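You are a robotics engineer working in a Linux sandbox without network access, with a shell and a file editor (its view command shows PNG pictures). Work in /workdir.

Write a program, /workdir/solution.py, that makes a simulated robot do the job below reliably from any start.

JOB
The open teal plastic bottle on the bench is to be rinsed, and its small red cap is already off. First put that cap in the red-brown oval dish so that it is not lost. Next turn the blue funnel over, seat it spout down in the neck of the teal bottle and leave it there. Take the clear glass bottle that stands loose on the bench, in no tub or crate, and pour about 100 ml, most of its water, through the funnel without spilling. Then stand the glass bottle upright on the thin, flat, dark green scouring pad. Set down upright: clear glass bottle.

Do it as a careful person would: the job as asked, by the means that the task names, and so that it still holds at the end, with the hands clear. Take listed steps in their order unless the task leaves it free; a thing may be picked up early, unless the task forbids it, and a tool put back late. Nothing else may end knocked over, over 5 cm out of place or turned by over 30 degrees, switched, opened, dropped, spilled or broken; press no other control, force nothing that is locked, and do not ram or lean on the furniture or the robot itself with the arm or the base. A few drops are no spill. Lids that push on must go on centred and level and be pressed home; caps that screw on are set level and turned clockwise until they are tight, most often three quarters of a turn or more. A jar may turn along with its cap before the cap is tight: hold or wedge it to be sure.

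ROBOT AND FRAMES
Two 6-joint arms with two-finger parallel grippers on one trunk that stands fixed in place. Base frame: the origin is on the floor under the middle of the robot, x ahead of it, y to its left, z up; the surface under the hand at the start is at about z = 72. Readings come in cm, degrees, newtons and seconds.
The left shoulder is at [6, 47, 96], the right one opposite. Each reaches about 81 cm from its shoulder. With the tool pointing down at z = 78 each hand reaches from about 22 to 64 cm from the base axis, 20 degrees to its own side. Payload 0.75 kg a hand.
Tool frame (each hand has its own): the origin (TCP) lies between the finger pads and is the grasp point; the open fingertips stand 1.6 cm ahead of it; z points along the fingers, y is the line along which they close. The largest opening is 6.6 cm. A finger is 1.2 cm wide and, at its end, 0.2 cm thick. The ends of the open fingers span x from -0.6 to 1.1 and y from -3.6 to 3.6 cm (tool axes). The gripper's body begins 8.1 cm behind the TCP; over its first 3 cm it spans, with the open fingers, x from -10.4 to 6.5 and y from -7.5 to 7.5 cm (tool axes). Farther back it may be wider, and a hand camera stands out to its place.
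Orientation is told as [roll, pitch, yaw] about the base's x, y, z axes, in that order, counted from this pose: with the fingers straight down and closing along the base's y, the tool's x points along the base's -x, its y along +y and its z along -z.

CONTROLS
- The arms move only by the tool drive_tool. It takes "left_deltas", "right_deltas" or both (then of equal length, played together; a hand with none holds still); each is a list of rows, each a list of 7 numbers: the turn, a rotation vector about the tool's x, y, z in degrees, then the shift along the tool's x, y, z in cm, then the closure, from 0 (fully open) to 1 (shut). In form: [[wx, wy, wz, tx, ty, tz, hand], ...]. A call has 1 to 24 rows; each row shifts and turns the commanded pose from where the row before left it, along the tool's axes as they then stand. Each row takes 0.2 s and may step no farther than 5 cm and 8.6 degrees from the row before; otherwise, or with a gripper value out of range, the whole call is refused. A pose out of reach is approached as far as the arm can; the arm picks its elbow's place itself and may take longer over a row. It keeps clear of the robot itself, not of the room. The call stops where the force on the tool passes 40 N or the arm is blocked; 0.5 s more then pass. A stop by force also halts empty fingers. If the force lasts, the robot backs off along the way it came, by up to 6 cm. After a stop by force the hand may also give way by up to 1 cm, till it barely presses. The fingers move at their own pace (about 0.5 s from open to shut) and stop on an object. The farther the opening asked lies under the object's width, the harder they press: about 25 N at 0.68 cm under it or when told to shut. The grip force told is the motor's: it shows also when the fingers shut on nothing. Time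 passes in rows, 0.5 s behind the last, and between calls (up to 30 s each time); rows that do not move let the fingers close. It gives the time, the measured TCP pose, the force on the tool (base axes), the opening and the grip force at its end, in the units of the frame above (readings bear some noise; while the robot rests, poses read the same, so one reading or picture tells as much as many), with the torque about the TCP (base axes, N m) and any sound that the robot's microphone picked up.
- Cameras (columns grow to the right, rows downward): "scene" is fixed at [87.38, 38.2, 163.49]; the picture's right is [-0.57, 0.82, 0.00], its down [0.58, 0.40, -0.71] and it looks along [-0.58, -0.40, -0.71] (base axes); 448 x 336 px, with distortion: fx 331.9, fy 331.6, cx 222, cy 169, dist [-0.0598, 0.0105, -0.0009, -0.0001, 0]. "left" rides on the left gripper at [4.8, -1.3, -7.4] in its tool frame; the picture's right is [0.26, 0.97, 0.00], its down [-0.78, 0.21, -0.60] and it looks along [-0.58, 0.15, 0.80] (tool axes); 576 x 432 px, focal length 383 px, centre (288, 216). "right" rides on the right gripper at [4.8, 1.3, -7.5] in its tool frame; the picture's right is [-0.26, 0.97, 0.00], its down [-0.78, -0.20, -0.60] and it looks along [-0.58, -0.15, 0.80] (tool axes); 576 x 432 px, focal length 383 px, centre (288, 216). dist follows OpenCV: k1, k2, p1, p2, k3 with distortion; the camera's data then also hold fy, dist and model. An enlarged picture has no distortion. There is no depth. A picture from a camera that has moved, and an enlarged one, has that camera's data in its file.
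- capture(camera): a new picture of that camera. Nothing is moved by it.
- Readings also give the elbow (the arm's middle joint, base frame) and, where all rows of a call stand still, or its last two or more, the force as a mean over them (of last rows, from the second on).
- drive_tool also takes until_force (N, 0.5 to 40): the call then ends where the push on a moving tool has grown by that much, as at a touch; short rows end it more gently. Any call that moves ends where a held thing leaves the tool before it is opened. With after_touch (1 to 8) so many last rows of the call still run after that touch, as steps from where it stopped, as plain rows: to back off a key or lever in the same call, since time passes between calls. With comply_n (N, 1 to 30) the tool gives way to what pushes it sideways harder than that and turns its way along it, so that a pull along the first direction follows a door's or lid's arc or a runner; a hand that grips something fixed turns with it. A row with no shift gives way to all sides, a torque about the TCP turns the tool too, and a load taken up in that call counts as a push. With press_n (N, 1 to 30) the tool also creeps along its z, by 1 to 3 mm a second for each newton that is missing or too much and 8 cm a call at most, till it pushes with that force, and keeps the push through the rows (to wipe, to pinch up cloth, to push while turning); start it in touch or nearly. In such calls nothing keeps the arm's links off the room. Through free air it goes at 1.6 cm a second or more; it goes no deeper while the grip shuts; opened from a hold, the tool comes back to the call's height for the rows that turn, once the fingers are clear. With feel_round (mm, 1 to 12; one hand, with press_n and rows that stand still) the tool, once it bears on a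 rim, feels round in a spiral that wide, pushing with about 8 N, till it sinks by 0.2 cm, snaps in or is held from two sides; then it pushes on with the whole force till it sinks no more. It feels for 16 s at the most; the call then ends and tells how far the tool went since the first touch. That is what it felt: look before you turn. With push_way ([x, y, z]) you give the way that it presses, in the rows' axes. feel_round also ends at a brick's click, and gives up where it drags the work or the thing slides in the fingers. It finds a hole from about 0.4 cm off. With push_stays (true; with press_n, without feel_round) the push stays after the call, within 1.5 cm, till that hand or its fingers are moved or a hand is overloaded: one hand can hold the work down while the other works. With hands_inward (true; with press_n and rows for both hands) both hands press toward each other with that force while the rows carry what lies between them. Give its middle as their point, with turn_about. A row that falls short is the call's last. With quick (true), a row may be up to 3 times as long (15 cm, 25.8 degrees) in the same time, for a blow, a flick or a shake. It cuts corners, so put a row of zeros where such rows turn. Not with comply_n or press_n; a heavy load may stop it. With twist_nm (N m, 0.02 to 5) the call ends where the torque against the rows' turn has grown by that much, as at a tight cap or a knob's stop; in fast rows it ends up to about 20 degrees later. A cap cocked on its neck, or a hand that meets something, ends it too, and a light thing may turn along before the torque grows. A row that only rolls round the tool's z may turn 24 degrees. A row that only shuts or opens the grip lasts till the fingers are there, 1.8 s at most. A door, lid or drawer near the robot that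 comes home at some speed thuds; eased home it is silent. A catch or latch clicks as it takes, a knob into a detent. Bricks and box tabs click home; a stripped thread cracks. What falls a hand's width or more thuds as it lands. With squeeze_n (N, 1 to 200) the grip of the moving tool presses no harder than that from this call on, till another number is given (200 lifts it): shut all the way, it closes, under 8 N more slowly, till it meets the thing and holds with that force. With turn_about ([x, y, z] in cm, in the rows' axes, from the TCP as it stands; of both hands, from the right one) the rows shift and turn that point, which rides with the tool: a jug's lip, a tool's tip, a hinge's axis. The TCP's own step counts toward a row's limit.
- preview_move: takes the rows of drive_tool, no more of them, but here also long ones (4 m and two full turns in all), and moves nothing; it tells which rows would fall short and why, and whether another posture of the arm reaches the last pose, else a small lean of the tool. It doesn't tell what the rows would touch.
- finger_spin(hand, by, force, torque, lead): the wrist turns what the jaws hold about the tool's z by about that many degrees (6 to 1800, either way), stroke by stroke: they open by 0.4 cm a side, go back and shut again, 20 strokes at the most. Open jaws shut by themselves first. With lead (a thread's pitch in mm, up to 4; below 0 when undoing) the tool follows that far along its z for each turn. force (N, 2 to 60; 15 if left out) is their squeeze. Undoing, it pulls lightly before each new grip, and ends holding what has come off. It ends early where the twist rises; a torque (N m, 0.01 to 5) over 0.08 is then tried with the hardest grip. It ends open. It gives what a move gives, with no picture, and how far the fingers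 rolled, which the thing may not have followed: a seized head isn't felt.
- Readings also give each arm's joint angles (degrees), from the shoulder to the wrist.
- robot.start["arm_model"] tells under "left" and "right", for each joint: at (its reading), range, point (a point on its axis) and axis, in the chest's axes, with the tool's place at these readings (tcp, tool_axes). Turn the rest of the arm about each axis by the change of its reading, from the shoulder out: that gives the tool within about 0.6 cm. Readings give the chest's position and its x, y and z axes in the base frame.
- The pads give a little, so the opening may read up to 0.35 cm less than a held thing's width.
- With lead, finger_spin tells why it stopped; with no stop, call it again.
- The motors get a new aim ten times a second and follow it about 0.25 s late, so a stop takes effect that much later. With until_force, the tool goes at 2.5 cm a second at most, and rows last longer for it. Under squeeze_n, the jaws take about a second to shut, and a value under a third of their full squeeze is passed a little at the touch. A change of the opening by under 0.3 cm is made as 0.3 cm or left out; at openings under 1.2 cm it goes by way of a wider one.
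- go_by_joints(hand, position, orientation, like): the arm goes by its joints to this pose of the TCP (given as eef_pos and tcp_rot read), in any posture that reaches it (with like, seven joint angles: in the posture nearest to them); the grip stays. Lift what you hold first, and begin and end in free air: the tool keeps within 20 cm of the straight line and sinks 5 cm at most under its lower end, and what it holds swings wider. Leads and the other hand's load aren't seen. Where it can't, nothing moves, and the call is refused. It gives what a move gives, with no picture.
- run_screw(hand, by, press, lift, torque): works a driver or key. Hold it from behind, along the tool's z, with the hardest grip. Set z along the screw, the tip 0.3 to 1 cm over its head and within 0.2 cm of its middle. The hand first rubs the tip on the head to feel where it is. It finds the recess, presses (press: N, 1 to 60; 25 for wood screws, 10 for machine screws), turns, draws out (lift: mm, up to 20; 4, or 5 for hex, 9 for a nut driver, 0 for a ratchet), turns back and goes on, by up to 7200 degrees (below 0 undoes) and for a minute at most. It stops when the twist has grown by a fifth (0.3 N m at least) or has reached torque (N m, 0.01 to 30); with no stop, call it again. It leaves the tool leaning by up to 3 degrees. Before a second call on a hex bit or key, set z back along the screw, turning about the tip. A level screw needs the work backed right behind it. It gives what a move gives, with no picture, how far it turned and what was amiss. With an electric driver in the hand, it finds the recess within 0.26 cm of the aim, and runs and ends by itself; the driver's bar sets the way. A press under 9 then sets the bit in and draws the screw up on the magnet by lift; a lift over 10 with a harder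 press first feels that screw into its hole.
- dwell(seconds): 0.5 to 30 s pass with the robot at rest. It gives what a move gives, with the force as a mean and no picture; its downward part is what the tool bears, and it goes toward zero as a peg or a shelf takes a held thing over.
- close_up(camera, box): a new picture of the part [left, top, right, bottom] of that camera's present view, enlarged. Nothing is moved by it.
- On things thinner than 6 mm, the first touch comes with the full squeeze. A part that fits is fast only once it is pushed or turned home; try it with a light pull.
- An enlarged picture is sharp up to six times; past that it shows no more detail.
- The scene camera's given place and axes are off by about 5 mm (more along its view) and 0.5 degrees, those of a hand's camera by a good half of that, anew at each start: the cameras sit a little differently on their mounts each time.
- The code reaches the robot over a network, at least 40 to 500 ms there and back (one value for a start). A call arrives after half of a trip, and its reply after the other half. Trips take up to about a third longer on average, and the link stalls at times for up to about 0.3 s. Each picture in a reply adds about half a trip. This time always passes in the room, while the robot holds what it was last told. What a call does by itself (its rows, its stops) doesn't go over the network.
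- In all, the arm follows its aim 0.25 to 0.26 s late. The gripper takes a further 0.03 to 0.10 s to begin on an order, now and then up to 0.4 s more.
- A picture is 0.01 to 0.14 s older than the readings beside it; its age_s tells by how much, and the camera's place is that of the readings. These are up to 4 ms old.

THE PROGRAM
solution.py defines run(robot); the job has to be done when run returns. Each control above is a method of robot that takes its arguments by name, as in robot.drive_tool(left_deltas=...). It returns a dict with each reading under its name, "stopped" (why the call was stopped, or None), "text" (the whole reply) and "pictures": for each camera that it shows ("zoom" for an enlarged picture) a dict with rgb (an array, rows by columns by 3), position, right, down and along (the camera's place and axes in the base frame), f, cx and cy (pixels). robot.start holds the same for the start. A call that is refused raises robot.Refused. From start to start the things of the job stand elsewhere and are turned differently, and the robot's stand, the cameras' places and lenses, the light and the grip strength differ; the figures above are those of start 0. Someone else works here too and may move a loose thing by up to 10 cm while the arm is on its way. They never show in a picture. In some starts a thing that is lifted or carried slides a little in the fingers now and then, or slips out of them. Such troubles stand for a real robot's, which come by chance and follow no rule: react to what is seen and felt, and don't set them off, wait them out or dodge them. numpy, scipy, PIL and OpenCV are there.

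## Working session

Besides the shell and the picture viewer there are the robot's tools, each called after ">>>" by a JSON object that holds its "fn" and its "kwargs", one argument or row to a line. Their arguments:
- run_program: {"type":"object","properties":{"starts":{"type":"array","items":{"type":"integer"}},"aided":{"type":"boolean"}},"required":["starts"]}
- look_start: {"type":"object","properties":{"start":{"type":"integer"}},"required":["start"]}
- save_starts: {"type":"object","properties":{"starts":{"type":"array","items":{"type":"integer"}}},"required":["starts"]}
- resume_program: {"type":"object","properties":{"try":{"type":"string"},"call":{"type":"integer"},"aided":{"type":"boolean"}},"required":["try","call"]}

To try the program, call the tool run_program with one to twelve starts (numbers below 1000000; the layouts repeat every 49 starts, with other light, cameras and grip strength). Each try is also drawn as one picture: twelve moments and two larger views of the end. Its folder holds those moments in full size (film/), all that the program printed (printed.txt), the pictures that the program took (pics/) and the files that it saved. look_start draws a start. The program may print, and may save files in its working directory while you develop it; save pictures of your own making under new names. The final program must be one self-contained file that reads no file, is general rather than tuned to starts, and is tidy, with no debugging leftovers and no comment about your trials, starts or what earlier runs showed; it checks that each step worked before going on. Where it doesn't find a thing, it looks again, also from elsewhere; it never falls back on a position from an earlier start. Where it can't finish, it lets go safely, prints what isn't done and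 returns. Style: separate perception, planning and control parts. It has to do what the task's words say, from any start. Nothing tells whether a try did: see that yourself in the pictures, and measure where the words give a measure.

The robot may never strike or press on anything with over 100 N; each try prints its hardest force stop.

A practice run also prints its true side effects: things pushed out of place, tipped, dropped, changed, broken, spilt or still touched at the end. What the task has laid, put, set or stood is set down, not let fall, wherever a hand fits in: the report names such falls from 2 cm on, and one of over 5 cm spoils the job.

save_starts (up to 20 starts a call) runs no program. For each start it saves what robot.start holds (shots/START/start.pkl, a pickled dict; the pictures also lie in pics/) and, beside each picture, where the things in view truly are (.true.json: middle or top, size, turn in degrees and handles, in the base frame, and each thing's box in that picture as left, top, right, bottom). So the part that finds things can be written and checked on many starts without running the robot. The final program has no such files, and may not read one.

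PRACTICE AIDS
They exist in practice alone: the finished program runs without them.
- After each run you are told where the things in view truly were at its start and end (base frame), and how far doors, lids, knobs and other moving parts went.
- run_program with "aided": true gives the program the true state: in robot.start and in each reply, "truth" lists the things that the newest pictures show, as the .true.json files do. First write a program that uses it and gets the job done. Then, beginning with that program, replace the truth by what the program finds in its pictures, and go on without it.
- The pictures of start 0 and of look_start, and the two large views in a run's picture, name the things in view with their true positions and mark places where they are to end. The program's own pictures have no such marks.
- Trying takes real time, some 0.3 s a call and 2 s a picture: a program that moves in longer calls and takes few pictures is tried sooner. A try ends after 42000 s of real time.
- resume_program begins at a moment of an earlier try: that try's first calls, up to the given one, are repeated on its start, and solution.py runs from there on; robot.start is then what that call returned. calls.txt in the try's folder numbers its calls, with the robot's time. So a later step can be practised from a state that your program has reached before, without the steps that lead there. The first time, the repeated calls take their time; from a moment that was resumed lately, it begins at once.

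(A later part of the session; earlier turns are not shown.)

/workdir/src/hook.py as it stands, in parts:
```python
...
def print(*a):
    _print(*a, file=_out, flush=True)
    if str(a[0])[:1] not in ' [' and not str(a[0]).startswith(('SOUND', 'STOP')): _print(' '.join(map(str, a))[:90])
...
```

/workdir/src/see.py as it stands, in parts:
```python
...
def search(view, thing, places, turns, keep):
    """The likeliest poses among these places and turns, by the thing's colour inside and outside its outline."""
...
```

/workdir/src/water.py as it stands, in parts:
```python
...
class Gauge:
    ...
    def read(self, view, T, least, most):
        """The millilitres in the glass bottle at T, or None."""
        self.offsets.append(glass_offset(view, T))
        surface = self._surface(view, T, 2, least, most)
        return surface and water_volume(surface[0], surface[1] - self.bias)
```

```bash
cd /workdir && cat runs/050_start432/trace.txt | cut -c1-190 | grep -v "spot" | sed -n 20,140p
```

```text
  v12 c32 in hand red cap: height 2.61 slide 0.0 gap 3.47
  plan left 4.1 [ 41.  11. 122. -21.  42.  80.] [26.6 46.   9.3 13.6  9.2] 0.1s
  plan left 4.1 [ 41.  11. 122. -21.  42.  80.] [26.6 46.   9.3 13.6  9.2] 0.1s
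  v13 c34 in hand red cap: height 2.61 slide 0.0 gap 3.47
  v14 c35 left track oval dish: [37.1  27.57 71.24] ax [-0.01  0.01  1.  ] sup 0.91 vis 0.21 
[74s c41] let_go left  
  v15 c48 left track oval dish: [35.68 27.72 72.24] ax [ 0.01 -0.04  1.  ] sup 0.85 vis 0.49 
  cap in dish (array([0.63, 0.38, 0.61]), np.float64(1.0))
[82s c48] seat_funnel
  plan left 1.4 [  0. -11.  78.   0. 112.   0.] [43.3 46.  44.5 37.3  9.5] 0.0s
  plan left None 0.1s
  plan right 14.4 [ 47.  43. 112.   9. -54.  -4.] [ 1.4 46.   6.5 11.6 25.9] 0.2s
[88s c49] pick right funnel
[88s c49] inspect right funnel
  plan right 1.8 [46. 23. 90. -0. 37.  1.] [ 5.2 46.  18.6 23.7 27.6] 0.1s
  plan right None 0.0s
Trying again: there is no way to take the funnel to the teal bottle.
[93s c51] seat_funnel
  plan right 0.9 [  0. -11.  78.   0. 112.   0.] [27.  46.  44.5 37.3 23.5] 0.0s
  plan left None 0.1s
  plan right None 0.0s
[98s c52] hand_over funnel  
  plan left 12.6 [ 35.  39. 122.  -5. -62.   2.] [ 4.2 46.   6.5 13.1 11.4] 1.2s
  plan left None 0.2s
  plan right 7.7 [ 58.  44. 124.  19. -73.  -4.] [ 2.9 46.   4.3  2.7 34.6] 0.7s
  plan right 6.7 [ 56.  44. 125.   6. -73.  -1.] [ 3.7 46.   4.3  3.4 35.8] 0.6s
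  plan right 11.3 [ 57.  38. 134.   7. -72.  -1.] [ 2.4 46.   5.7  1.6 38.8] 0.3s
  plan right 15.2 [ 60.  38. 134.  20. -72.  -3.] [ 1.8 46.   5.7  1.  37.6] 0.3s
[98s c52] pick left funnel
[98s c52] inspect left funnel
  plan left 0.7 [38. 29. 69.  2. 67. -7.] [16.7 46.  22.3 30.3 15.7] 0.1s
  plan left 11.9 [ 36.  39. 124.  -4. -63.   1.] [ 4.1 46.   6.5 12.3 12.1] 1.2s
[113s c55] close_in left funnel   
  v18 c57 left track funnel: [59.62  7.08 71.21] ax [0. 0. 1.] sup 0.97 vis 0.31 
  v19 c60 left track funnel: [59.84  7.   71.19] ax [ 0. -0.  1.] sup 0.94 vis 0.36 
  v20 c63 left track funnel: [60.14  6.75 71.19] ax [ 0.   -0.01  1.  ] sup 0.86 vis 0.40 
  v21 c66 left track funnel: [60.22  6.72 71.07] ax [-0.   -0.02  1.  ] sup 0.82 vis 0.44 
  v22 c68 left track funnel: [60.2   6.65 71.04] ax [-0.01 -0.03  1.  ] sup 0.80 vis 0.47 
[137s c77] set_down left 
  v23 c78 in hand funnel: height 9.10 slide -0.19 gap 1.75
  plan left 9.1 [ 47.  37. 105. -19. -44.  12.] [10.7 46.   8.2 16.5 17.4] 0.1s
  v24 c80 in hand funnel: height 8.92 slide 0.06 gap 1.73
  SINK left 3.21 foot z 71.2 z/Fz 88.0/8 87.2/6 86.5/8 85.7/7 84.9/8 84.0/8 83.1/9 82.3/9 81.6/9 80.6/10 80.2/12 80.2/12 80.2/16 80.2/1
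[159s c94] let_go left    
  plan left 2.3 [  0. -11.  78.   0. 112.   0.] [43.3 46.  44.5 37.3  9.5] 0.0s
  plan left None 0.2s
  plan right 11.0 [ 62.  39. 129.  23. -69.  -5.] [ 3.7 46.   5.7  1.2 37.3] 0.5s
[176s c100] pick right funnel
[176s c100] inspect right funnel
  plan right 0.8 [ 49.  12.  95.   3.  59. -12.] [ 9.  46.  22.7 18.9 35.1] 0.2s
  plan right 12.0 [ 60.  38. 132.  21. -71.  -4.] [ 2.3 46.   5.7  1.3 37.2] 0.4s
[187s c103] close_in right funnel   
  v26 c105 right track funnel: [42.46 -1.17 71.81] ax [ 0.01 -0.01  1.  ] sup 0.90 vis 0.33 
  v27 c108 right track funnel: [42.57 -1.11 71.82] ax [ 0.02 -0.    1.  ] sup 0.87 vis 0.41 
  v28 c111 right track funnel: [42.65 -1.1  71.84] ax [0.03 0.   1.  ] sup 0.93 vis 0.44 
  v29 c113 right track funnel: [42.63 -1.14 71.84] ax [0.04 0.01 1.  ] sup 1.02 vis 0.47 
  v30 c126 in hand funnel: height 8.64 slide 0.37 gap 1.51
  plan right 1.5 [  14.   21.  107.  -59.  -70. -137.] [ 9.  46.  22.5 29.5 19.2] 0.1s
[210s c126] line_up right funnel 
  plan right 1.5 [  14.   21.  107.  -59.  -70. -137.] [ 9.  46.  22.5 29.5 19.2] 0.2s
  v31 c130 in hand funnel: height 9.01 slide -0.11 gap 1.51
  plan left 3.0 [ 54.  10.  89.  12.  26. -14.] [23.  16.9 34.4 28.9 24.1] 0.1s
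  v32 c132 left track funnel: [ 53.82 -20.01 115.77] ax [-0.02 -0.01 -1.  ] sup 0.76 vis 1.00 
  v32 c132 left track teal bottle: [ 53.59 -18.57  71.24] ax [-0.01  0.03  1.  ] sup 1.00 vis 0.25 
  v33 c133 scene track funnel: [ 51.74 -20.86 116.23] ax [ 0.   -0.02 -1.  ] sup 0.87 vis 1.00 
  v33 c133 scene track teal bottle: [ 52.19 -19.44  71.71] ax [-0.  0.  1.] sup 0.78 vis 0.86 
  OFFSET funnel -> teal bottle [ 0.35  1.72 -7.81] expected [-0.09  0.02 -7.44]
  v34 c140 left track funnel: [ 53.45 -17.46 111.75] ax [ 0.02 -0.05 -1.  ] sup 0.73 vis 1.00 
  v34 c140 left track teal bottle: [ 52.76 -17.37  71.55] ax [0.   0.01 1.  ] sup 1.00 vis 0.24 
  v35 c141 scene track funnel: [ 52.34 -18.97 112.34] ax [ 0.02 -0.02 -1.  ] sup 0.89 vis 1.00 
  v35 c141 scene track teal bottle: [ 52.12 -19.5   71.57] ax [-0.  0.  1.] sup 0.81 vis 1.00 
  OFFSET funnel -> teal bottle [-0.24 -0.01 -3.59] expected [-0.11  0.04 -3.54]
  SINK left 0.26 foot z 109.0 z/Fz 101.6/6 100.8/5 100.1/6
  v36 c147 left track funnel: [ 53.63 -18.03 108.34] ax [-0.01 -0.01 -1.  ] sup 0.79 vis 1.00 
  still there True (0.85, array([-0.17, -0.07, -3.13]))
  v37 c148 left track teal bottle: [ 52.84 -17.48  71.53] ax [0.   0.02 1.  ] sup 0.92 vis 0.27 
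  still there True (1.5,)
[245s c148] let_go right         
  plan right 3.0 [  0. -11.  78.   0. 112.   0.] [27.  40.8 44.5 37.3 23.5] 0.0s
  v38 c158 left track funnel: [ 52.19 -19.82 106.92] ax [ 0.18  0.12 -0.98] sup 0.88 vis 1.00 
  v38 c158 left track teal bottle: [ 53.09 -17.85  71.46] ax [0.   0.02 1.  ] sup 0.88 vis 0.26 
  v39 c159 scene track funnel: [ 49.82 -21.97 106.26] ax [ 0.14  0.17 -0.98] sup 0.90 vis 1.00 
  v39 c159 scene track teal bottle: [ 52.21 -19.43  71.72] ax [-0.  0.  1.] sup 0.78 vis 1.00 
  OFFSET funnel -> teal bottle [-0.31 -0.34  0.71] expected [0.   0.   3.75]
  plan left 1.1 [ 53.  12.  83.   8.  41. -11.] [17.1 40.6 34.1 29.5 24.2] 0.1s
  v40 c161 left track funnel: [ 52.33 -20.28 106.85] ax [ 0.14  0.16 -0.98] sup 0.94 vis 1.00 
  v40 c161 left track teal bottle: [ 52.72 -18.18  71.53] ax [0.01 0.02 1.  ] sup 0.91 vis 0.49 
  v41 c162 scene track funnel: [ 49.92 -21.88 106.37] ax [ 0.14  0.17 -0.98] sup 0.92 vis 1.00 
  v41 c162 scene track teal bottle: [ 52.15 -19.48  71.58] ax [-0.  0.  1.] sup 0.78 vis 1.00 
  OFFSET funnel -> teal bottle [-0.24 -0.33  0.87] expected [0.   0.   3.75]
  plan left 2.4 [ 75.  29.  57. -34.  64.  52.] [17.1 30.8 34.1 26.  29.8] 0.1s
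  v42 c164 left track funnel: [ 52.59 -19.69 106.46] ax [ 0.12  0.21 -0.97] sup 0.89 vis 1.00 
  v42 c164 left track teal bottle: [ 53.12 -17.3   71.29] ax [-0.02  0.01  1.  ] sup 0.85 vis 0.47 
  v43 c165 scene track funnel: [ 49.76 -22.02 106.16] ax [ 0.14  0.17 -0.98] sup 0.89 vis 1.00 
  v43 c165 scene track teal bottle: [ 52.18 -19.45  71.63] ax [-0.  0.  1.] sup 0.78 vis 1.00 
  OFFSET funnel -> teal bottle [-0.2  -0.32  0.95] expected [0.   0.   3.75]
  plan left 3.6 [ 26.  30.  75.  64.  60. -91.] [19.  46.  27.5 32.6  8.8] 0.1s
Trying again: the funnel cannot be seen in the neck.
[282s c166] seat_funnel
  plan left 1.4 [  0. -11.  78.   0. 112.   0.] [43.3 46.  44.5 37.3  9.5] 0.0s
  plan left None 0.0s
  plan right None 0.2s
[289s c168] hand_over funnel  
  plan left None 0.0s
  plan right None 0.3s
  plan left None 0.0s
  plan right None 0.4s
  plan left None 0.0s
  plan right None 0.3s
  plan left None 0.0s
  plan right None 0.3s
  plan left None 0.0s
  plan right None 0.3s
  plan left None 0.0s
  plan right None 0.3s
  plan left None 0.0s
  plan right None 0.3s
  plan left None 0.0s
  plan right None 0.3s
  plan left None 0.0s
  plan right None 0.3s
```

View /workdir/runs/050_start432/film.png

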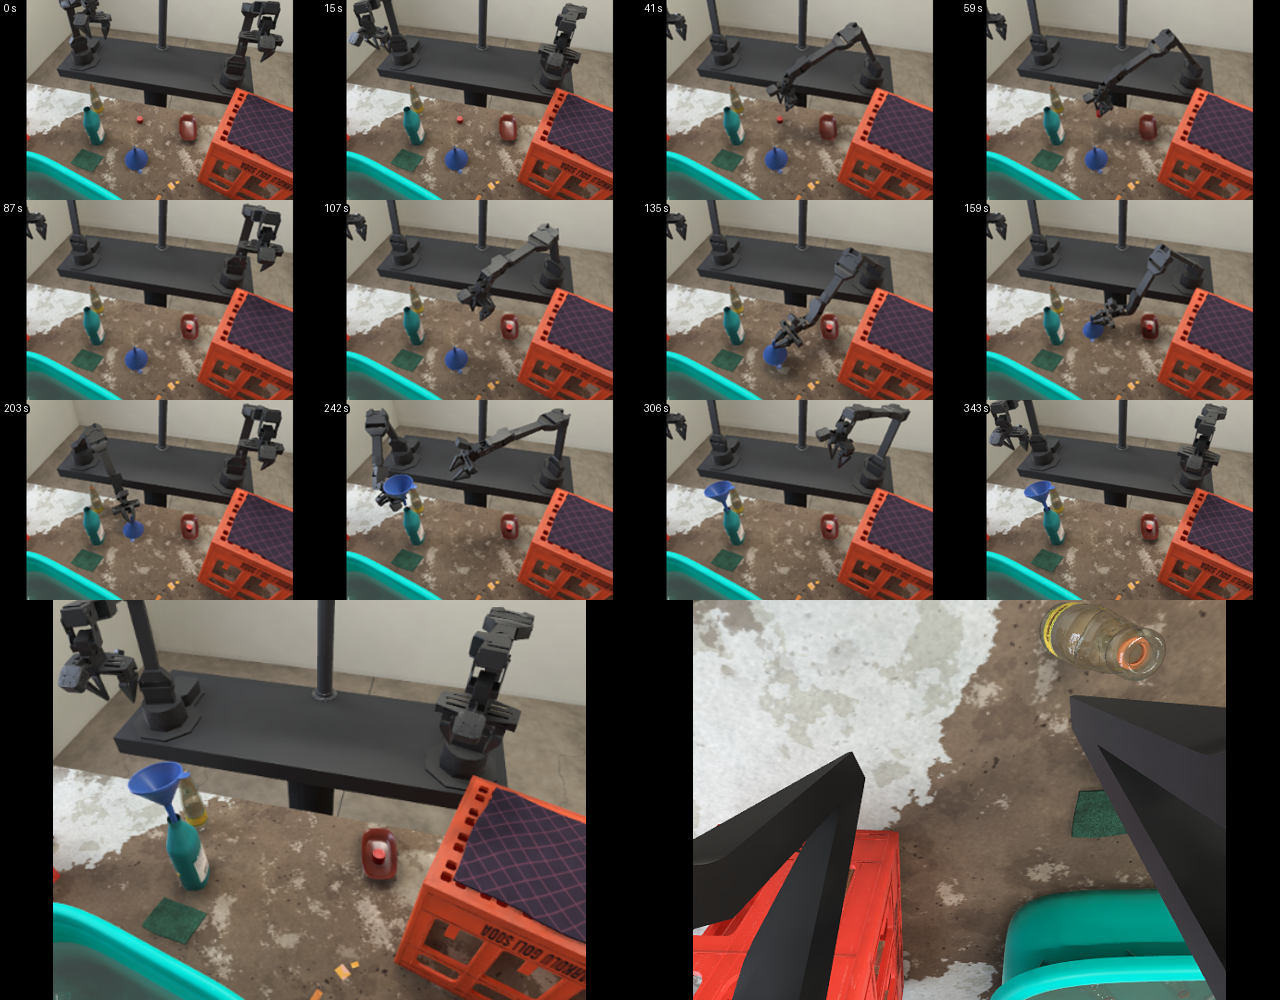

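```bash
cd /workdir && python - <<'EOF'
import re,glob,numpy as np
out=[]
for d in sorted(glob.glob('runs/04[3-9]_*')+glob.glob('runs/05*')):
    try: L=open(d+'/trace.txt').read().splitlines()
    except: continue
    for k,l in enumerate(L):
        m=re.search(r'OFFSET funnel -> teal bottle \[(.+?)\] expected \[.*3\.75\]',l)
        if m:
            ax=[re.search(r'ax \[(.+?)\]',x)[1] for x in L[k-4:k] if 'scene track funnel' in x and 'ax' in x]
            t=np.degrees(np.arctan2(np.hypot(*np.array(ax[0].split(),float)[:2]),1)) if ax else -1
            out.append(f"{d[-3:]}:{np.array(m[1].split(),float)[2]:.1f}/{t:.0f}"); break
print(' '.join(out))
EOF
grep -v spot runs/050_start372/trace.txt | cut -c1-230 | sed -n '/stand_glass/,$p'
```

```text
277:3.6/6 278:3.3/6 279:3.4/6 280:3.7/4 281:3.6/5 282:3.5/5 283:3.6/5 284:3.7/2 286:3.5/5 287:3.6/5 288:3.5/2 276:3.7/5 285:3.6/1 286:3.4/4 288:3.6/5 289:3.4/4 291:3.7/4 292:3.6/3 293:3.5/3 294:3.6/2 295:3.5/2 296:3.7/5 297:3.6/5 298:3.8/6 299:3.6/5 300:3.6/2 301:3.7/2 302:3.6/4 303:3.7/2 304:3.5/4 305:3.8/2 294:3.6/5 301:3.5/5 306:3.6/3 307:3.7/5 308:3.5/3 309:3.6/4 310:3.5/5 311:3.7/3 312:3.6/5 313:-4.0/7 314:3.7/4 315:3.8/2 288:3.6/3 306:3.6/5 311:3.7/5 316:3.5/4 317:3.8/3 318:3.7/3 319:3.5/5 320:3.8/2 321:3.8/3 322:3.7/1 323:3.9/4 324:3.6/3 323:3.8/3 325:3.7/5 326:3.6/4 327:3.6/3 328:3.6/3 329:3.7/3 330:3.7/2 331:3.7/4 332:3.7/5 333:3.7/3 334:4.2/1 353:3.6/3 323:3.8/4 331:3.7/5 332:3.6/5 335:3.5/4 383:3.5/3 402:3.6/3 336:3.5/4 338:3.6/4 339:3.9/1 340:4.0/5 341:3.6/5 342:3.5/4 343:3.6/4 344:3.6/4 345:3.6/5 372:3.6/5 432:0.7/12
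[349s c223] stand_glass
[349s c223] find_anew teal bottle
  plan left 0.7 [  0. -11.  78.   0. 112.   0.] [40.9 46.  44.5 37.3 13.8] 0.0s
  v69 c226 in hand glass bottle: height 7.58 slide -0.25 gap 5.34
  plan right 29.7 [  18.   50.   71.   85.   56. -114.] [ 2.8 46.   8.8 27.4  3.3] 0.2s
[354s c226] line_up right glass bottle 
  plan right 29.7 [  18.   50.   71.   85.   56. -114.] [ 2.8 46.   8.8 27.4  3.3] 0.2s
  v70 c229 in hand glass bottle: height 7.33 slide 0.35 gap 5.34
  plan left 1.0 [ 40.  33.  66.  10.  57. -23.] [ 3.7 13.5 21.1 29.4 18.1] 0.1s
  v71 c231 left track glass bottle: [ 56.24 -10.73  79.72] ax [ 0.04 -0.08  1.  ] sup 0.46 vis 1.00 
  v71 c231 left track scouring pad: [61.33 -2.2  69.94] ax [-0.02  0.04  1.  ] sup 0.88 vis 0.76 
  v72 c232 scene track glass bottle: [ 57.26 -14.88  79.94] ax [ 0.04 -0.09  0.99] sup 0.69 vis 1.00 
  v72 c232 scene track scouring pad: [62.85 -2.92 75.55] ax [-0.12 -0.01  0.99] sup 0.94 vis 0.68 
  OFFSET glass bottle -> scouring pad [ 3.7   9.88 -7.04] expected [ 1.94  8.6  -7.83]
  RIGHTING [0. 0. 0.]
  v73 c236 in hand glass bottle: height 7.68 slide 0.02 gap 5.34
  v74 c237 left track glass bottle: [60.63 -4.12 75.91] ax [ 0.02 -0.18  0.98] sup 0.62 vis 1.00 
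  v74 c237 left track scouring pad: [61.48 -2.26 69.76] ax [-0.04  0.08  1.  ] sup 0.70 vis 0.73 
  v75 c238 scene track glass bottle: [60.07 -7.93 77.19] ax [0.19 0.16 0.97] sup 0.61 vis 1.00 
  v75 c238 scene track scouring pad: [59.26 -5.67 69.5 ] ax [-0.07 -0.13  0.99] sup 0.73 vis 0.73 
  OFFSET glass bottle -> scouring pad [ 0.29  2.8  -5.12] expected [ 0.37  2.43 -3.92]
The right arm stopped: a pose is out of reach.
[375s c239] recover 
STOP 240 stopped in row 5 (right hand): the force on the tool passed its limit at 40 ('right', [61.45, -5.21, 81.9], [-16.8, -8.3, 1.7], [24.1, 68.6, 0.0, 45.1, 79.9, 52.2, -101.5])
[377s c240] stand_glass
[377s c240] find_anew teal bottle
  plan left 0.9 [  0. -11.  78.   0. 112.   0.] [40.9 46.  44.5 37.3 13.8] 0.0s
  v77 c243 in hand glass bottle: height 7.71 slide -0.1 gap 5.34
  plan right None 0.1s
  plan right 25.6 [  18.   49.   71.   85.   56. -114.] [ 3.3 46.   8.8 27.5  3.4] 0.2s
[382s c243] line_up right glass bottle 
  plan right 25.6 [  18.   49.   71.   85.   56. -114.] [ 3.3 46.   8.8 27.5  3.4] 0.2s
STOP 244 stopped in row 4 (right hand): the force on the tool passed its limit at 40 ('right', [60.68, -6.47, 80.31], [-28.3, -12.6, 6.1], [23.2, 67.6, 0.0, 49.9, 81.0, 52.7, -104.4])
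  OFFPATH right [  24.   69.   45.   80.   52. -102.] -> [[24.0, 69.0, 45.0, 80.0, 52.0, -102.0], [18.0, 49.0, 71.0, 85.0, 56.0, -114.0], [18.0, 49.0, 71.0, 85.0, 56.0, -114.0]] got [  23.   68.   50.   81.   53. -104.] off [0.  0
The right arm stopped: stopped in row 4 (right hand): the force on the tool passed its limit at 40 N (the readings are from after the stop); the commanded pose is now the measured one.
[384s c244] recover 
STOP 245 stopped in row 5 (right hand): the force on the tool passed its limit at 40 ('right', [60.58, -6.47, 80.08], [-24.4, -10.4, 5.2], [23.3, 67.6, 0.0, 50.5, 81.9, 52.4, -104.7])
[386s c245] stand_glass
[386s c245] find_anew teal bottle
  v79 c247 in hand glass bottle: height 7.61 slide 0.1 gap 5.34
  plan right 25.2 [  18.   49.   71.   85.   56. -113.] [ 3.4 46.   8.8 27.6  3.4] 0.2s
[386s c247] line_up right glass bottle 
  plan right 25.2 [  18.   49.   71.   85.   56. -113.] [ 3.4 46.   8.8 27.6  3.4] 0.2s
STOP 248 stopped in row 6 (right hand): the force on the tool passed its limit at 40 ('right', [59.45, -9.38, 80.02], [-19.3, -8.3, 5.5], [21.0, 62.8, 0.0, 60.2, 83.0, 53.9, -109.2])
  OFFPATH right [  23.   68.   50.   82.   52. -105.] -> [[23.0, 68.0, 50.0, 82.0, 52.0, -105.0], [18.0, 49.0, 71.0, 85.0, 56.0, -113.0], [18.0, 49.0, 71.0, 85.0, 56.0, -113.0]] got [  21.   63.   60.   83.   54. -109.] off [0.1 0
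The right arm stopped: stopped in row 6 (right hand): the force on the tool passed its limit at 40 N (the readings are from after the stop); the commanded pose is now the measured one.
[388s c248] recover 
STOP 249 stopped in row 6 (right hand): the force on the tool passed its limit at 40 ('right', [59.0, -9.53, 79.86], [-12.9, -4.9, 1.9], [21.0, 62.0, 0.0, 62.9, 85.7, 53.6, -111.8])
[390s c249] stand_glass
[390s c249] find_anew teal bottle
  v81 c251 in hand glass bottle: height 7.71 slide -0.0 gap 5.34
  plan right 24.1 [  19.   42.   85.   97.   47. -123.] [ 2.9 46.   8.8 28.   6.1] 0.5s
[390s c251] line_up right glass bottle 
  plan right 24.1 [  19.   42.   85.   97.   47. -123.] [ 2.9 46.   8.8 28.   6.1] 0.5s
STOP 252 stopped in row 5 (right hand): the force on the tool passed its limit at 40 ('right', [58.42, -9.78, 79.97], [-10.5, -4.3, 2.6], [21.0, 60.7, 0.0, 63.9, 82.4, 53.8, -106.7])
  OFFPATH right [  21.   62.   63.   86.   54. -112.] -> [[21.0, 48.0, 65.0, 77.0, 55.0, -98.0], [19.0, 42.0, 85.0, 97.0, 47.0, -123.0], [19.0, 42.0, 85.0, 97.0, 47.0, -123.0]] got [  21.   61.   64.   82.   54. -107.] off [0.  0.
The right arm stopped: stopped in row 5 (right hand): the force on the tool passed its limit at 40 N (the readings are from after the stop); the commanded pose is now the measured one.
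[394s c252] recover 
STOP 253 stopped in row 6 (right hand): the force on the tool passed its limit at 40 ('right', [58.06, -9.92, 81.48], [-8.2, -3.0, 0.6], [21.0, 57.7, 0.0, 68.5, 86.7, 53.2, -113.2])
[396s c253] stand_glass
[396s c253] find_anew teal bottle
  v83 c255 in hand glass bottle: height 7.71 slide -0.0 gap 5.24
  plan right 19.4 [  19.   42.   85.   97.   47. -123.] [ 3.1 46.   8.8 28.   6. ] 0.2s
[396s c255] line_up right glass bottle 
  plan right 19.4 [  19.   42.   85.   97.   47. -123.] [ 3.1 46.   8.8 28.   6. ] 0.2s
STOP 256 stopped in row 4 (right hand): the force on the tool passed its limit at 40 ('right', [57.36, -11.16, 79.74], [-21.6, -8.6, 5.3], [20.4, 57.0, 0.0, 73.2, 88.9, 51.5, -115.6])
  OFFPATH right [  21.   58.   68.   87.   53. -113.] -> [[21.0, 58.0, 68.0, 87.0, 53.0, -113.0], [19.0, 42.0, 85.0, 97.0, 47.0, -123.0], [19.0, 42.0, 85.0, 97.0, 47.0, -123.0]] got [  20.   57.   73.   89.   52. -116.] off [0.1 0
The right arm stopped: stopped in row 4 (right hand): the force on the tool passed its limit at 40 N (the readings are from after the stop); the commanded pose is now the measured one.
[398s c256] recover 
[402s c259] stand_glass
[402s c259] find_anew teal bottle
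  v86 c261 in hand glass bottle: height 7.71 slide 0.02 gap 5.24
  plan right 19.0 [  19.   42.   85.   97.   47. -123.] [ 3.1 46.   8.8 28.   6. ] 0.2s
[402s c261] line_up right glass bottle 
  plan right 19.0 [  19.   42.   85.   97.   47. -123.] [ 3.1 46.   8.8 28.   6. ] 0.2s
  v87 c263 in hand glass bottle: height 7.73 slide 0.05 gap 5.24
  plan left 0.9 [ 42.  32.  67.   9.  58. -21.] [ 4.5 14.8 22.3 29.  19.3] 0.2s
  v88 c265 left track glass bottle: NONE
  v88 c265 left track scouring pad: [60.99 -3.33 70.  ] ax [-0.    0.04  1.  ] sup 0.91 vis 0.62 
  v89 c266 scene track glass bottle: [ 55.8  -15.46  81.35] ax [ 0.02 -0.17  0.99] sup 0.69 vis 1.00 
  v89 c266 scene track scouring pad: [60.73 -5.76 73.  ] ax [-0.13  0.04  0.99] sup 0.90 vis 0.72 
  OFFSET glass bottle -> scouring pad [ 4.86  9.73 -7.85] expected [ 2.96  7.93 -9.02]
[414s c266] find_anew scouring pad left
  plan left 0.9 [  0. -11.  78.   0. 112.   0.] [41.6 46.  44.5 37.3 13.8] 0.0s
  plan right 18.9 [  19.   42.   85.   97.   47. -123.] [ 3.1 46.   8.8 28.   6. ] 0.2s
  v92 c271 in hand glass bottle: height 7.78 slide 0.25 gap 5.13
  plan left 2.8 [ 22.  46.  57.  41.  66. -82.] [15.1 18.2 16.6 28.1  7.4] 0.2s
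  v93 c273 left track glass bottle: [ 54.56 -12.19  79.56] ax [ 0.   -0.19  0.98] sup 0.85 vis 1.00 
  v93 c273 left track scouring pad: [59.39 -3.71 69.36] ax [-0.03  0.04  1.  ] sup 0.88 vis 0.57 
  v94 c274 scene track glass bottle: [ 56.57 -14.72  82.09] ax [ 0.02 -0.19  0.98] sup 0.71 vis 1.00 
  v94 c274 scene track scouring pad: [60.83 -5.68 73.13] ax [-0.13  0.04  0.99] sup 0.89 vis 0.71 
  OFFSET glass bottle -> scouring pad [ 4.51  9.4  -8.56] expected [ 2.86  7.99 -8.79]
  RIGHTING [-11.   -0.6   0. ]
  v95 c279 in hand glass bottle: height 8.03 slide -0.0 gap 5.13
  v96 c280 left track glass bottle: [58.8  -5.6  75.14] ax [ 0.02 -0.01  1.  ] sup 0.66 vis 1.00 
  v96 c280 left track scouring pad: [59.28 -3.17 69.73] ax [-0.05  0.04  1.  ] sup 0.78 vis 0.56 
  v97 c281 scene track glass bottle: [60.66 -7.66 77.85] ax [0.03 0.05 1.  ] sup 0.54 vis 1.00 
  v97 c281 scene track scouring pad: [62.18 -4.42 75.16] ax [-0.12  0.01  0.99] sup 0.66 vis 0.69 
  OFFSET glass bottle -> scouring pad [ 0.35  2.15 -4.74] expected [ 0.46  2.43 -4.46]
  SINK left 3.26 foot z 72.3 z/Fz 81.7/5 81.0/4 80.6/4 80.1/9 80.0/11 79.9/3 80.1/7
[447s c289] let_go right    
  v98 c294 left track glass bottle: [59.24 -5.49 69.74] ax [-0.01 -0.09  1.  ] sup 0.87 vis 1.00 
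  v98 c294 left track scouring pad: [59.3  -2.16 70.4 ] ax [-0.03  0.04  1.  ] sup 0.51 vis 0.55 
  v99 c295 scene track glass bottle: [61.34 -6.85 73.8 ] ax [0.   0.02 1.  ] sup 0.92 vis 1.00 
  v99 c295 scene track scouring pad: [61.1  -5.44 73.51] ax [-0.12  0.03  0.99] sup 0.62 vis 0.71 
  OFFSET glass bottle -> scouring pad [-0.3   1.43  0.21] expected [0.08 2.07 0.15]
  plan left 1.4 [  0. -11.  78.   0. 112.   0.] [41.6 46.  44.5 37.3 13.8] 0.0s
  plan right 2.0 [  0. -11.  78.   0. 112.   0.] [35.9 46.  44.5 37.3 20.2] 0.0s
The job is done.
  plan right 3.5 [ 24.  27.  92.  28.  39. -54.] [ 4.4 46.  14.5 28.9  8.7] 0.2s
  plan right 1.2 [  0. -11.  78.   0. 112.   0.] [35.9 46.  44.5 37.3 20.2] 0.1s
```

```bash
cd /workdir && grep -v spot runs/050_start339/trace.txt | cut -c1-200 | sed -n '/stand_glass/,$p' | head -90
```

```text
[337s c218] stand_glass
[337s c218] find_anew teal bottle
  plan left 0.6 [  0. -11.  78.   0. 112.   0.] [39.1 40.8 44.5 37.3  9.5] 0.0s
  v60 c221 in hand glass bottle: height 7.93 slide -0.05 gap 5.57
  plan right 6.5 [  39.   39.   91. -109.   39.  130.] [10.7 46.   8.8 23.3 14.8] 0.2s
[341s c221] line_up right glass bottle 
  plan right 6.5 [  39.   39.   91. -109.   39.  130.] [10.7 46.   8.8 23.3 14.8] 0.2s
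  v61 c223 in hand glass bottle: height 7.88 slide 0.05 gap 5.57
  plan left 3.6 [ 65.  39.  68. -32.  44.  52.] [ 8.8  4.7 18.5 17.3 26.7] 0.2s
  v62 c226 left track glass bottle: [ 60.49 -18.47  80.67] ax [-0.02 -0.04  1.  ] sup 0.66 vis 1.00 
  v62 c226 left track scouring pad: [ 66.66 -18.19  71.95] ax [-0.01  0.03  1.  ] sup 1.00 vis 1.00 
  v63 c227 scene track glass bottle: NONE
  v63 c227 scene track scouring pad: [ 66.67 -15.77  75.24] ax [-0.13 -0.03  0.99] sup 0.88 vis 1.00 
  OFFSET glass bottle -> scouring pad [ 6.17  0.29 -8.22] expected [ 6.11  0.12 -8.62]
  RIGHTING [0. 0. 0.]
  v64 c231 in hand glass bottle: height 7.93 slide 0.05 gap 5.57
  v65 c232 left track glass bottle: [ 69.67 -18.42  75.46] ax [ 0.   -0.15  0.99] sup 0.52 vis 1.00 
  v65 c232 left track scouring pad: [ 66.68 -18.24  71.92] ax [-0.01  0.03  1.  ] sup 1.00 vis 1.00 
  v66 c233 scene track glass bottle: NONE
  v66 c233 scene track scouring pad: [ 66.69 -15.72  75.31] ax [-0.12 -0.04  0.99] sup 0.66 vis 1.00 
  OFFSET glass bottle -> scouring pad [-3.    0.2  -3.04] expected [ 0.02 -0.1  -3.91]
  SINK left 2.99 foot z 72.8 z/Fz 80.8/12 80.8/11 80.8/2
[372s c242] let_go right    
  v67 c247 left track glass bottle: NONE
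  v67 c247 left track scouring pad: NONE
  v68 c248 scene track glass bottle: [ 63.52 -17.44  72.73] ax [0.03 0.05 1.  ] sup 0.71 vis 1.00 
  v68 c248 scene track scouring pad: [ 66.59 -15.96  74.92] ax [-0.12 -0.02  0.99] sup 0.57 vis 1.00 
  OFFSET glass bottle -> scouring pad [3.01 1.46 2.69] expected [-0.48 -0.14  0.97]
  plan left 1.4 [  0. -11.  78.   0. 112.   0.] [39.1 46.  44.5 37.3  9.5] 0.0s
  plan right 1.5 [ 39.  34.  65. -10.  69.  41.] [ 6.6 46.  20.1 30.7 19. ] 0.2s
  v69 c252 right track glass bottle: [ 63.94 -17.85  73.13] ax [0.   0.06 1.  ] sup 0.81 vis 1.00 
  v69 c252 right track scouring pad: [ 65.99 -18.11  72.94] ax [-0.    0.15  0.99] sup 0.75 vis 1.00 
  v70 c253 scene track glass bottle: [ 63.61 -17.28  73.07] ax [0.03 0.06 1.  ] sup 0.70 vis 1.00 
  v70 c253 scene track scouring pad: [ 66.6  -15.96  74.92] ax [-0.12 -0.02  0.99] sup 0.59 vis 1.00 
  OFFSET glass bottle -> scouring pad [ 2.4  -0.2  -0.12] expected [-0.48 -0.14  0.97]
  plan right 1.0 [  0. -11.  78.   0. 112.   0.] [43.3 46.  44.5 37.3 27.7] 0.0s
  plan left 5.8 [56. 17. 80. -7. 53. 14.] [ 6.3 40.3 28.1 24.7 25.7] 0.1s
  v71 c256 left track glass bottle: [ 63.67 -17.37  71.94] ax [ 0.02 -0.04  1.  ] sup 0.86 vis 1.00 
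  v71 c256 left track scouring pad: [ 66.8  -18.46  70.54] ax [-0.03  0.04  1.  ] sup 0.74 vis 1.00 
  v72 c257 scene track glass bottle: [ 63.47 -17.57  72.47] ax [0.03 0.05 1.  ] sup 0.68 vis 1.00 
  v72 c257 scene track scouring pad: [ 66.58 -16.    74.86] ax [-0.11 -0.02  0.99] sup 0.61 vis 1.00 
  OFFSET glass bottle -> scouring pad [ 2.36 -0.41 -0.22] expected [-0.48 -0.14  0.97]
  plan left 0.9 [  0. -11.  78.   0. 112.   0.] [39.1 46.  44.5 37.3  9.5] 0.0s
  plan right 0.8 [ 19.  30.  72.  11.  67. -44.] [ 9.1 46.  20.1 32.9 17. ] 0.1s
  v73 c260 right track glass bottle: [ 62.84 -18.82  72.32] ax [-0.01  0.06  1.  ] sup 0.81 vis 1.00 
  v73 c260 right track scouring pad: [ 64.48 -19.79  73.04] ax [0.05 0.11 0.99] sup 0.58 vis 1.00 
  v74 c261 scene track glass bottle: [ 63.5  -17.53  72.56] ax [0.03 0.05 1.  ] sup 0.68 vis 1.00 
  v74 c261 scene track scouring pad: [ 66.57 -15.97  74.9 ] ax [-0.11 -0.02  0.99] sup 0.59 vis 1.00 
  OFFSET glass bottle -> scouring pad [ 2.38 -0.23 -0.17] expected [-0.48 -0.14  0.97]
Trying again: the glass bottle cannot be seen standing on the pad.
[411s c261] stand_glass
[411s c261] find_anew teal bottle
  plan right 0.9 [  0. -11.  78.   0. 112.   0.] [43.9 46.  44.5 37.3 27.7] 0.0s
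  plan right 34.5 [ 25.  38. 130.  -6. -58.   1.] [18.2 46.   4.4 13.  26. ] 3.0s
  plan left None 0.0s
[416s c263] pick right glass bottle
[416s c263] inspect right glass bottle
  plan right 0.6 [29. 21. 82.  0. 62. -1.] [11.7 46.  22.3 31.9 20.7] 0.2s
  plan right 30.1 [ 22.  38. 131.  -9. -59.   2.] [19.2 46.   4.4 12.9 26.2] 3.0s
[431s c266] close_in right glass bottle   
  v77 c268 right track glass bottle: [ 61.87 -15.6   71.76] ax [-0.01  0.03  1.  ] sup 1.00 vis 0.97 
  v78 c271 right track glass bottle: [ 62.31 -15.73  72.04] ax [-0.02  0.04  1.  ] sup 1.00 vis 1.00 
  v79 c274 right track glass bottle: [ 62.58 -16.11  72.1 ] ax [-0.02  0.05  1.  ] sup 0.99 vis 1.00 
  v80 c277 right track glass bottle: [ 62.75 -16.44  72.15] ax [-0.01  0.05  1.  ] sup 0.99 vis 0.85 
  v81 c288 in hand glass bottle: height 7.58 slide 0.02 gap 5.47
  plan right 5.9 [ 30.  35. 101.  20. -27. -15.] [15.5 46.   8.8 24.6 14.4] 0.3s
[455s c288] line_up right glass bottle 
  plan right 5.9 [ 30.  35. 101.  20. -27. -15.] [15.5 46.   8.8 24.6 14.4] 0.2s
  v82 c290 in hand glass bottle: height 7.60 slide -0.03 gap 5.47
  plan left 4.1 [ 63.  57.  62. -68.  28.  86.] [ 5.4  4.2  8.  13.5 26.7] 0.1s
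  v83 c293 left track glass bottle: [ 60.28 -21.36  78.6 ] ax [ 0.05 -0.04  1.  ] sup 0.67 vis 1.00 
  v83 c293 left track scouring pad: [ 66.82 -18.72  72.33] ax [-0.02  0.01  1.  ] sup 0.99 vis 1.00 
  v84 c294 scene track glass bottle: NONE
  v84 c294 scene track scouring pad: [ 66.68 -15.72  75.35] ax [-0.15 -0.03  0.99] sup 0.88 vis 1.00 
  OFFSET glass bottle -> scouring pad [ 6.53  2.64 -5.77] expected [ 6.42  2.62 -5.31]
  RIGHTING [0. 0. 0.]
  v85 c298 in hand glass bottle: height 7.58 slide -0.03 gap 5.47
  v86 c299 left track glass bottle: [ 66.79 -18.68  76.92] ax [-0.   -0.09  1.  ] sup 0.91 vis 1.00 
  v86 c299 left track scouring pad: [ 66.86 -18.73  72.31] ax [-0.02  0.01  1.  ] sup 0.99 vis 1.00 
  v87 c300 scene track glass bottle: NONE
  v87 c300 scene track scouring pad: [ 66.74 -15.58  75.52] ax [-0.14 -0.04  0.99] sup 0.67 vis 1.00 
  OFFSET glass bottle -> scouring pad [ 0.06 -0.04 -4.11] expected [ 0.07 -0.03 -4.09]
  SINK left 4.28 foot z 72.5 z/Fz 80.7/5 80.1/6 79.9/9 79.9/11 80.0/3
[480s c306] let_go right    
  v88 c311 left track glass bottle: [ 67.43 -18.59  73.13] ax [-0.03 -0.03  1.  ] sup 0.99 vis 1.00 
  v88 c311 left track scouring pad: [ 66.78 -18.7   72.3 ] ax [-0.02  0.01  1.  ] sup 0.84 vis 0.94 
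  v89 c312 scene track glass bottle: [ 67.11 -18.05  72.92] ax [0.02 0.07 1.  ] sup 0.67 vis 1.00 
  v89 c312 scene track scouring pad: [ 66.7  -15.74  75.24] ax [-0.13 -0.04  0.99] sup 0.69 vis 1.00 
  OFFSET glass bottle -> scouring pad [-1.17  0.26 -0.25] expected [-0.55 -0.19 -0.45]
  plan left 2.0 [  0. -11.  78.   0. 112.   0.] [39.  46.  44.5 37.3  9.5] 0.0s
```

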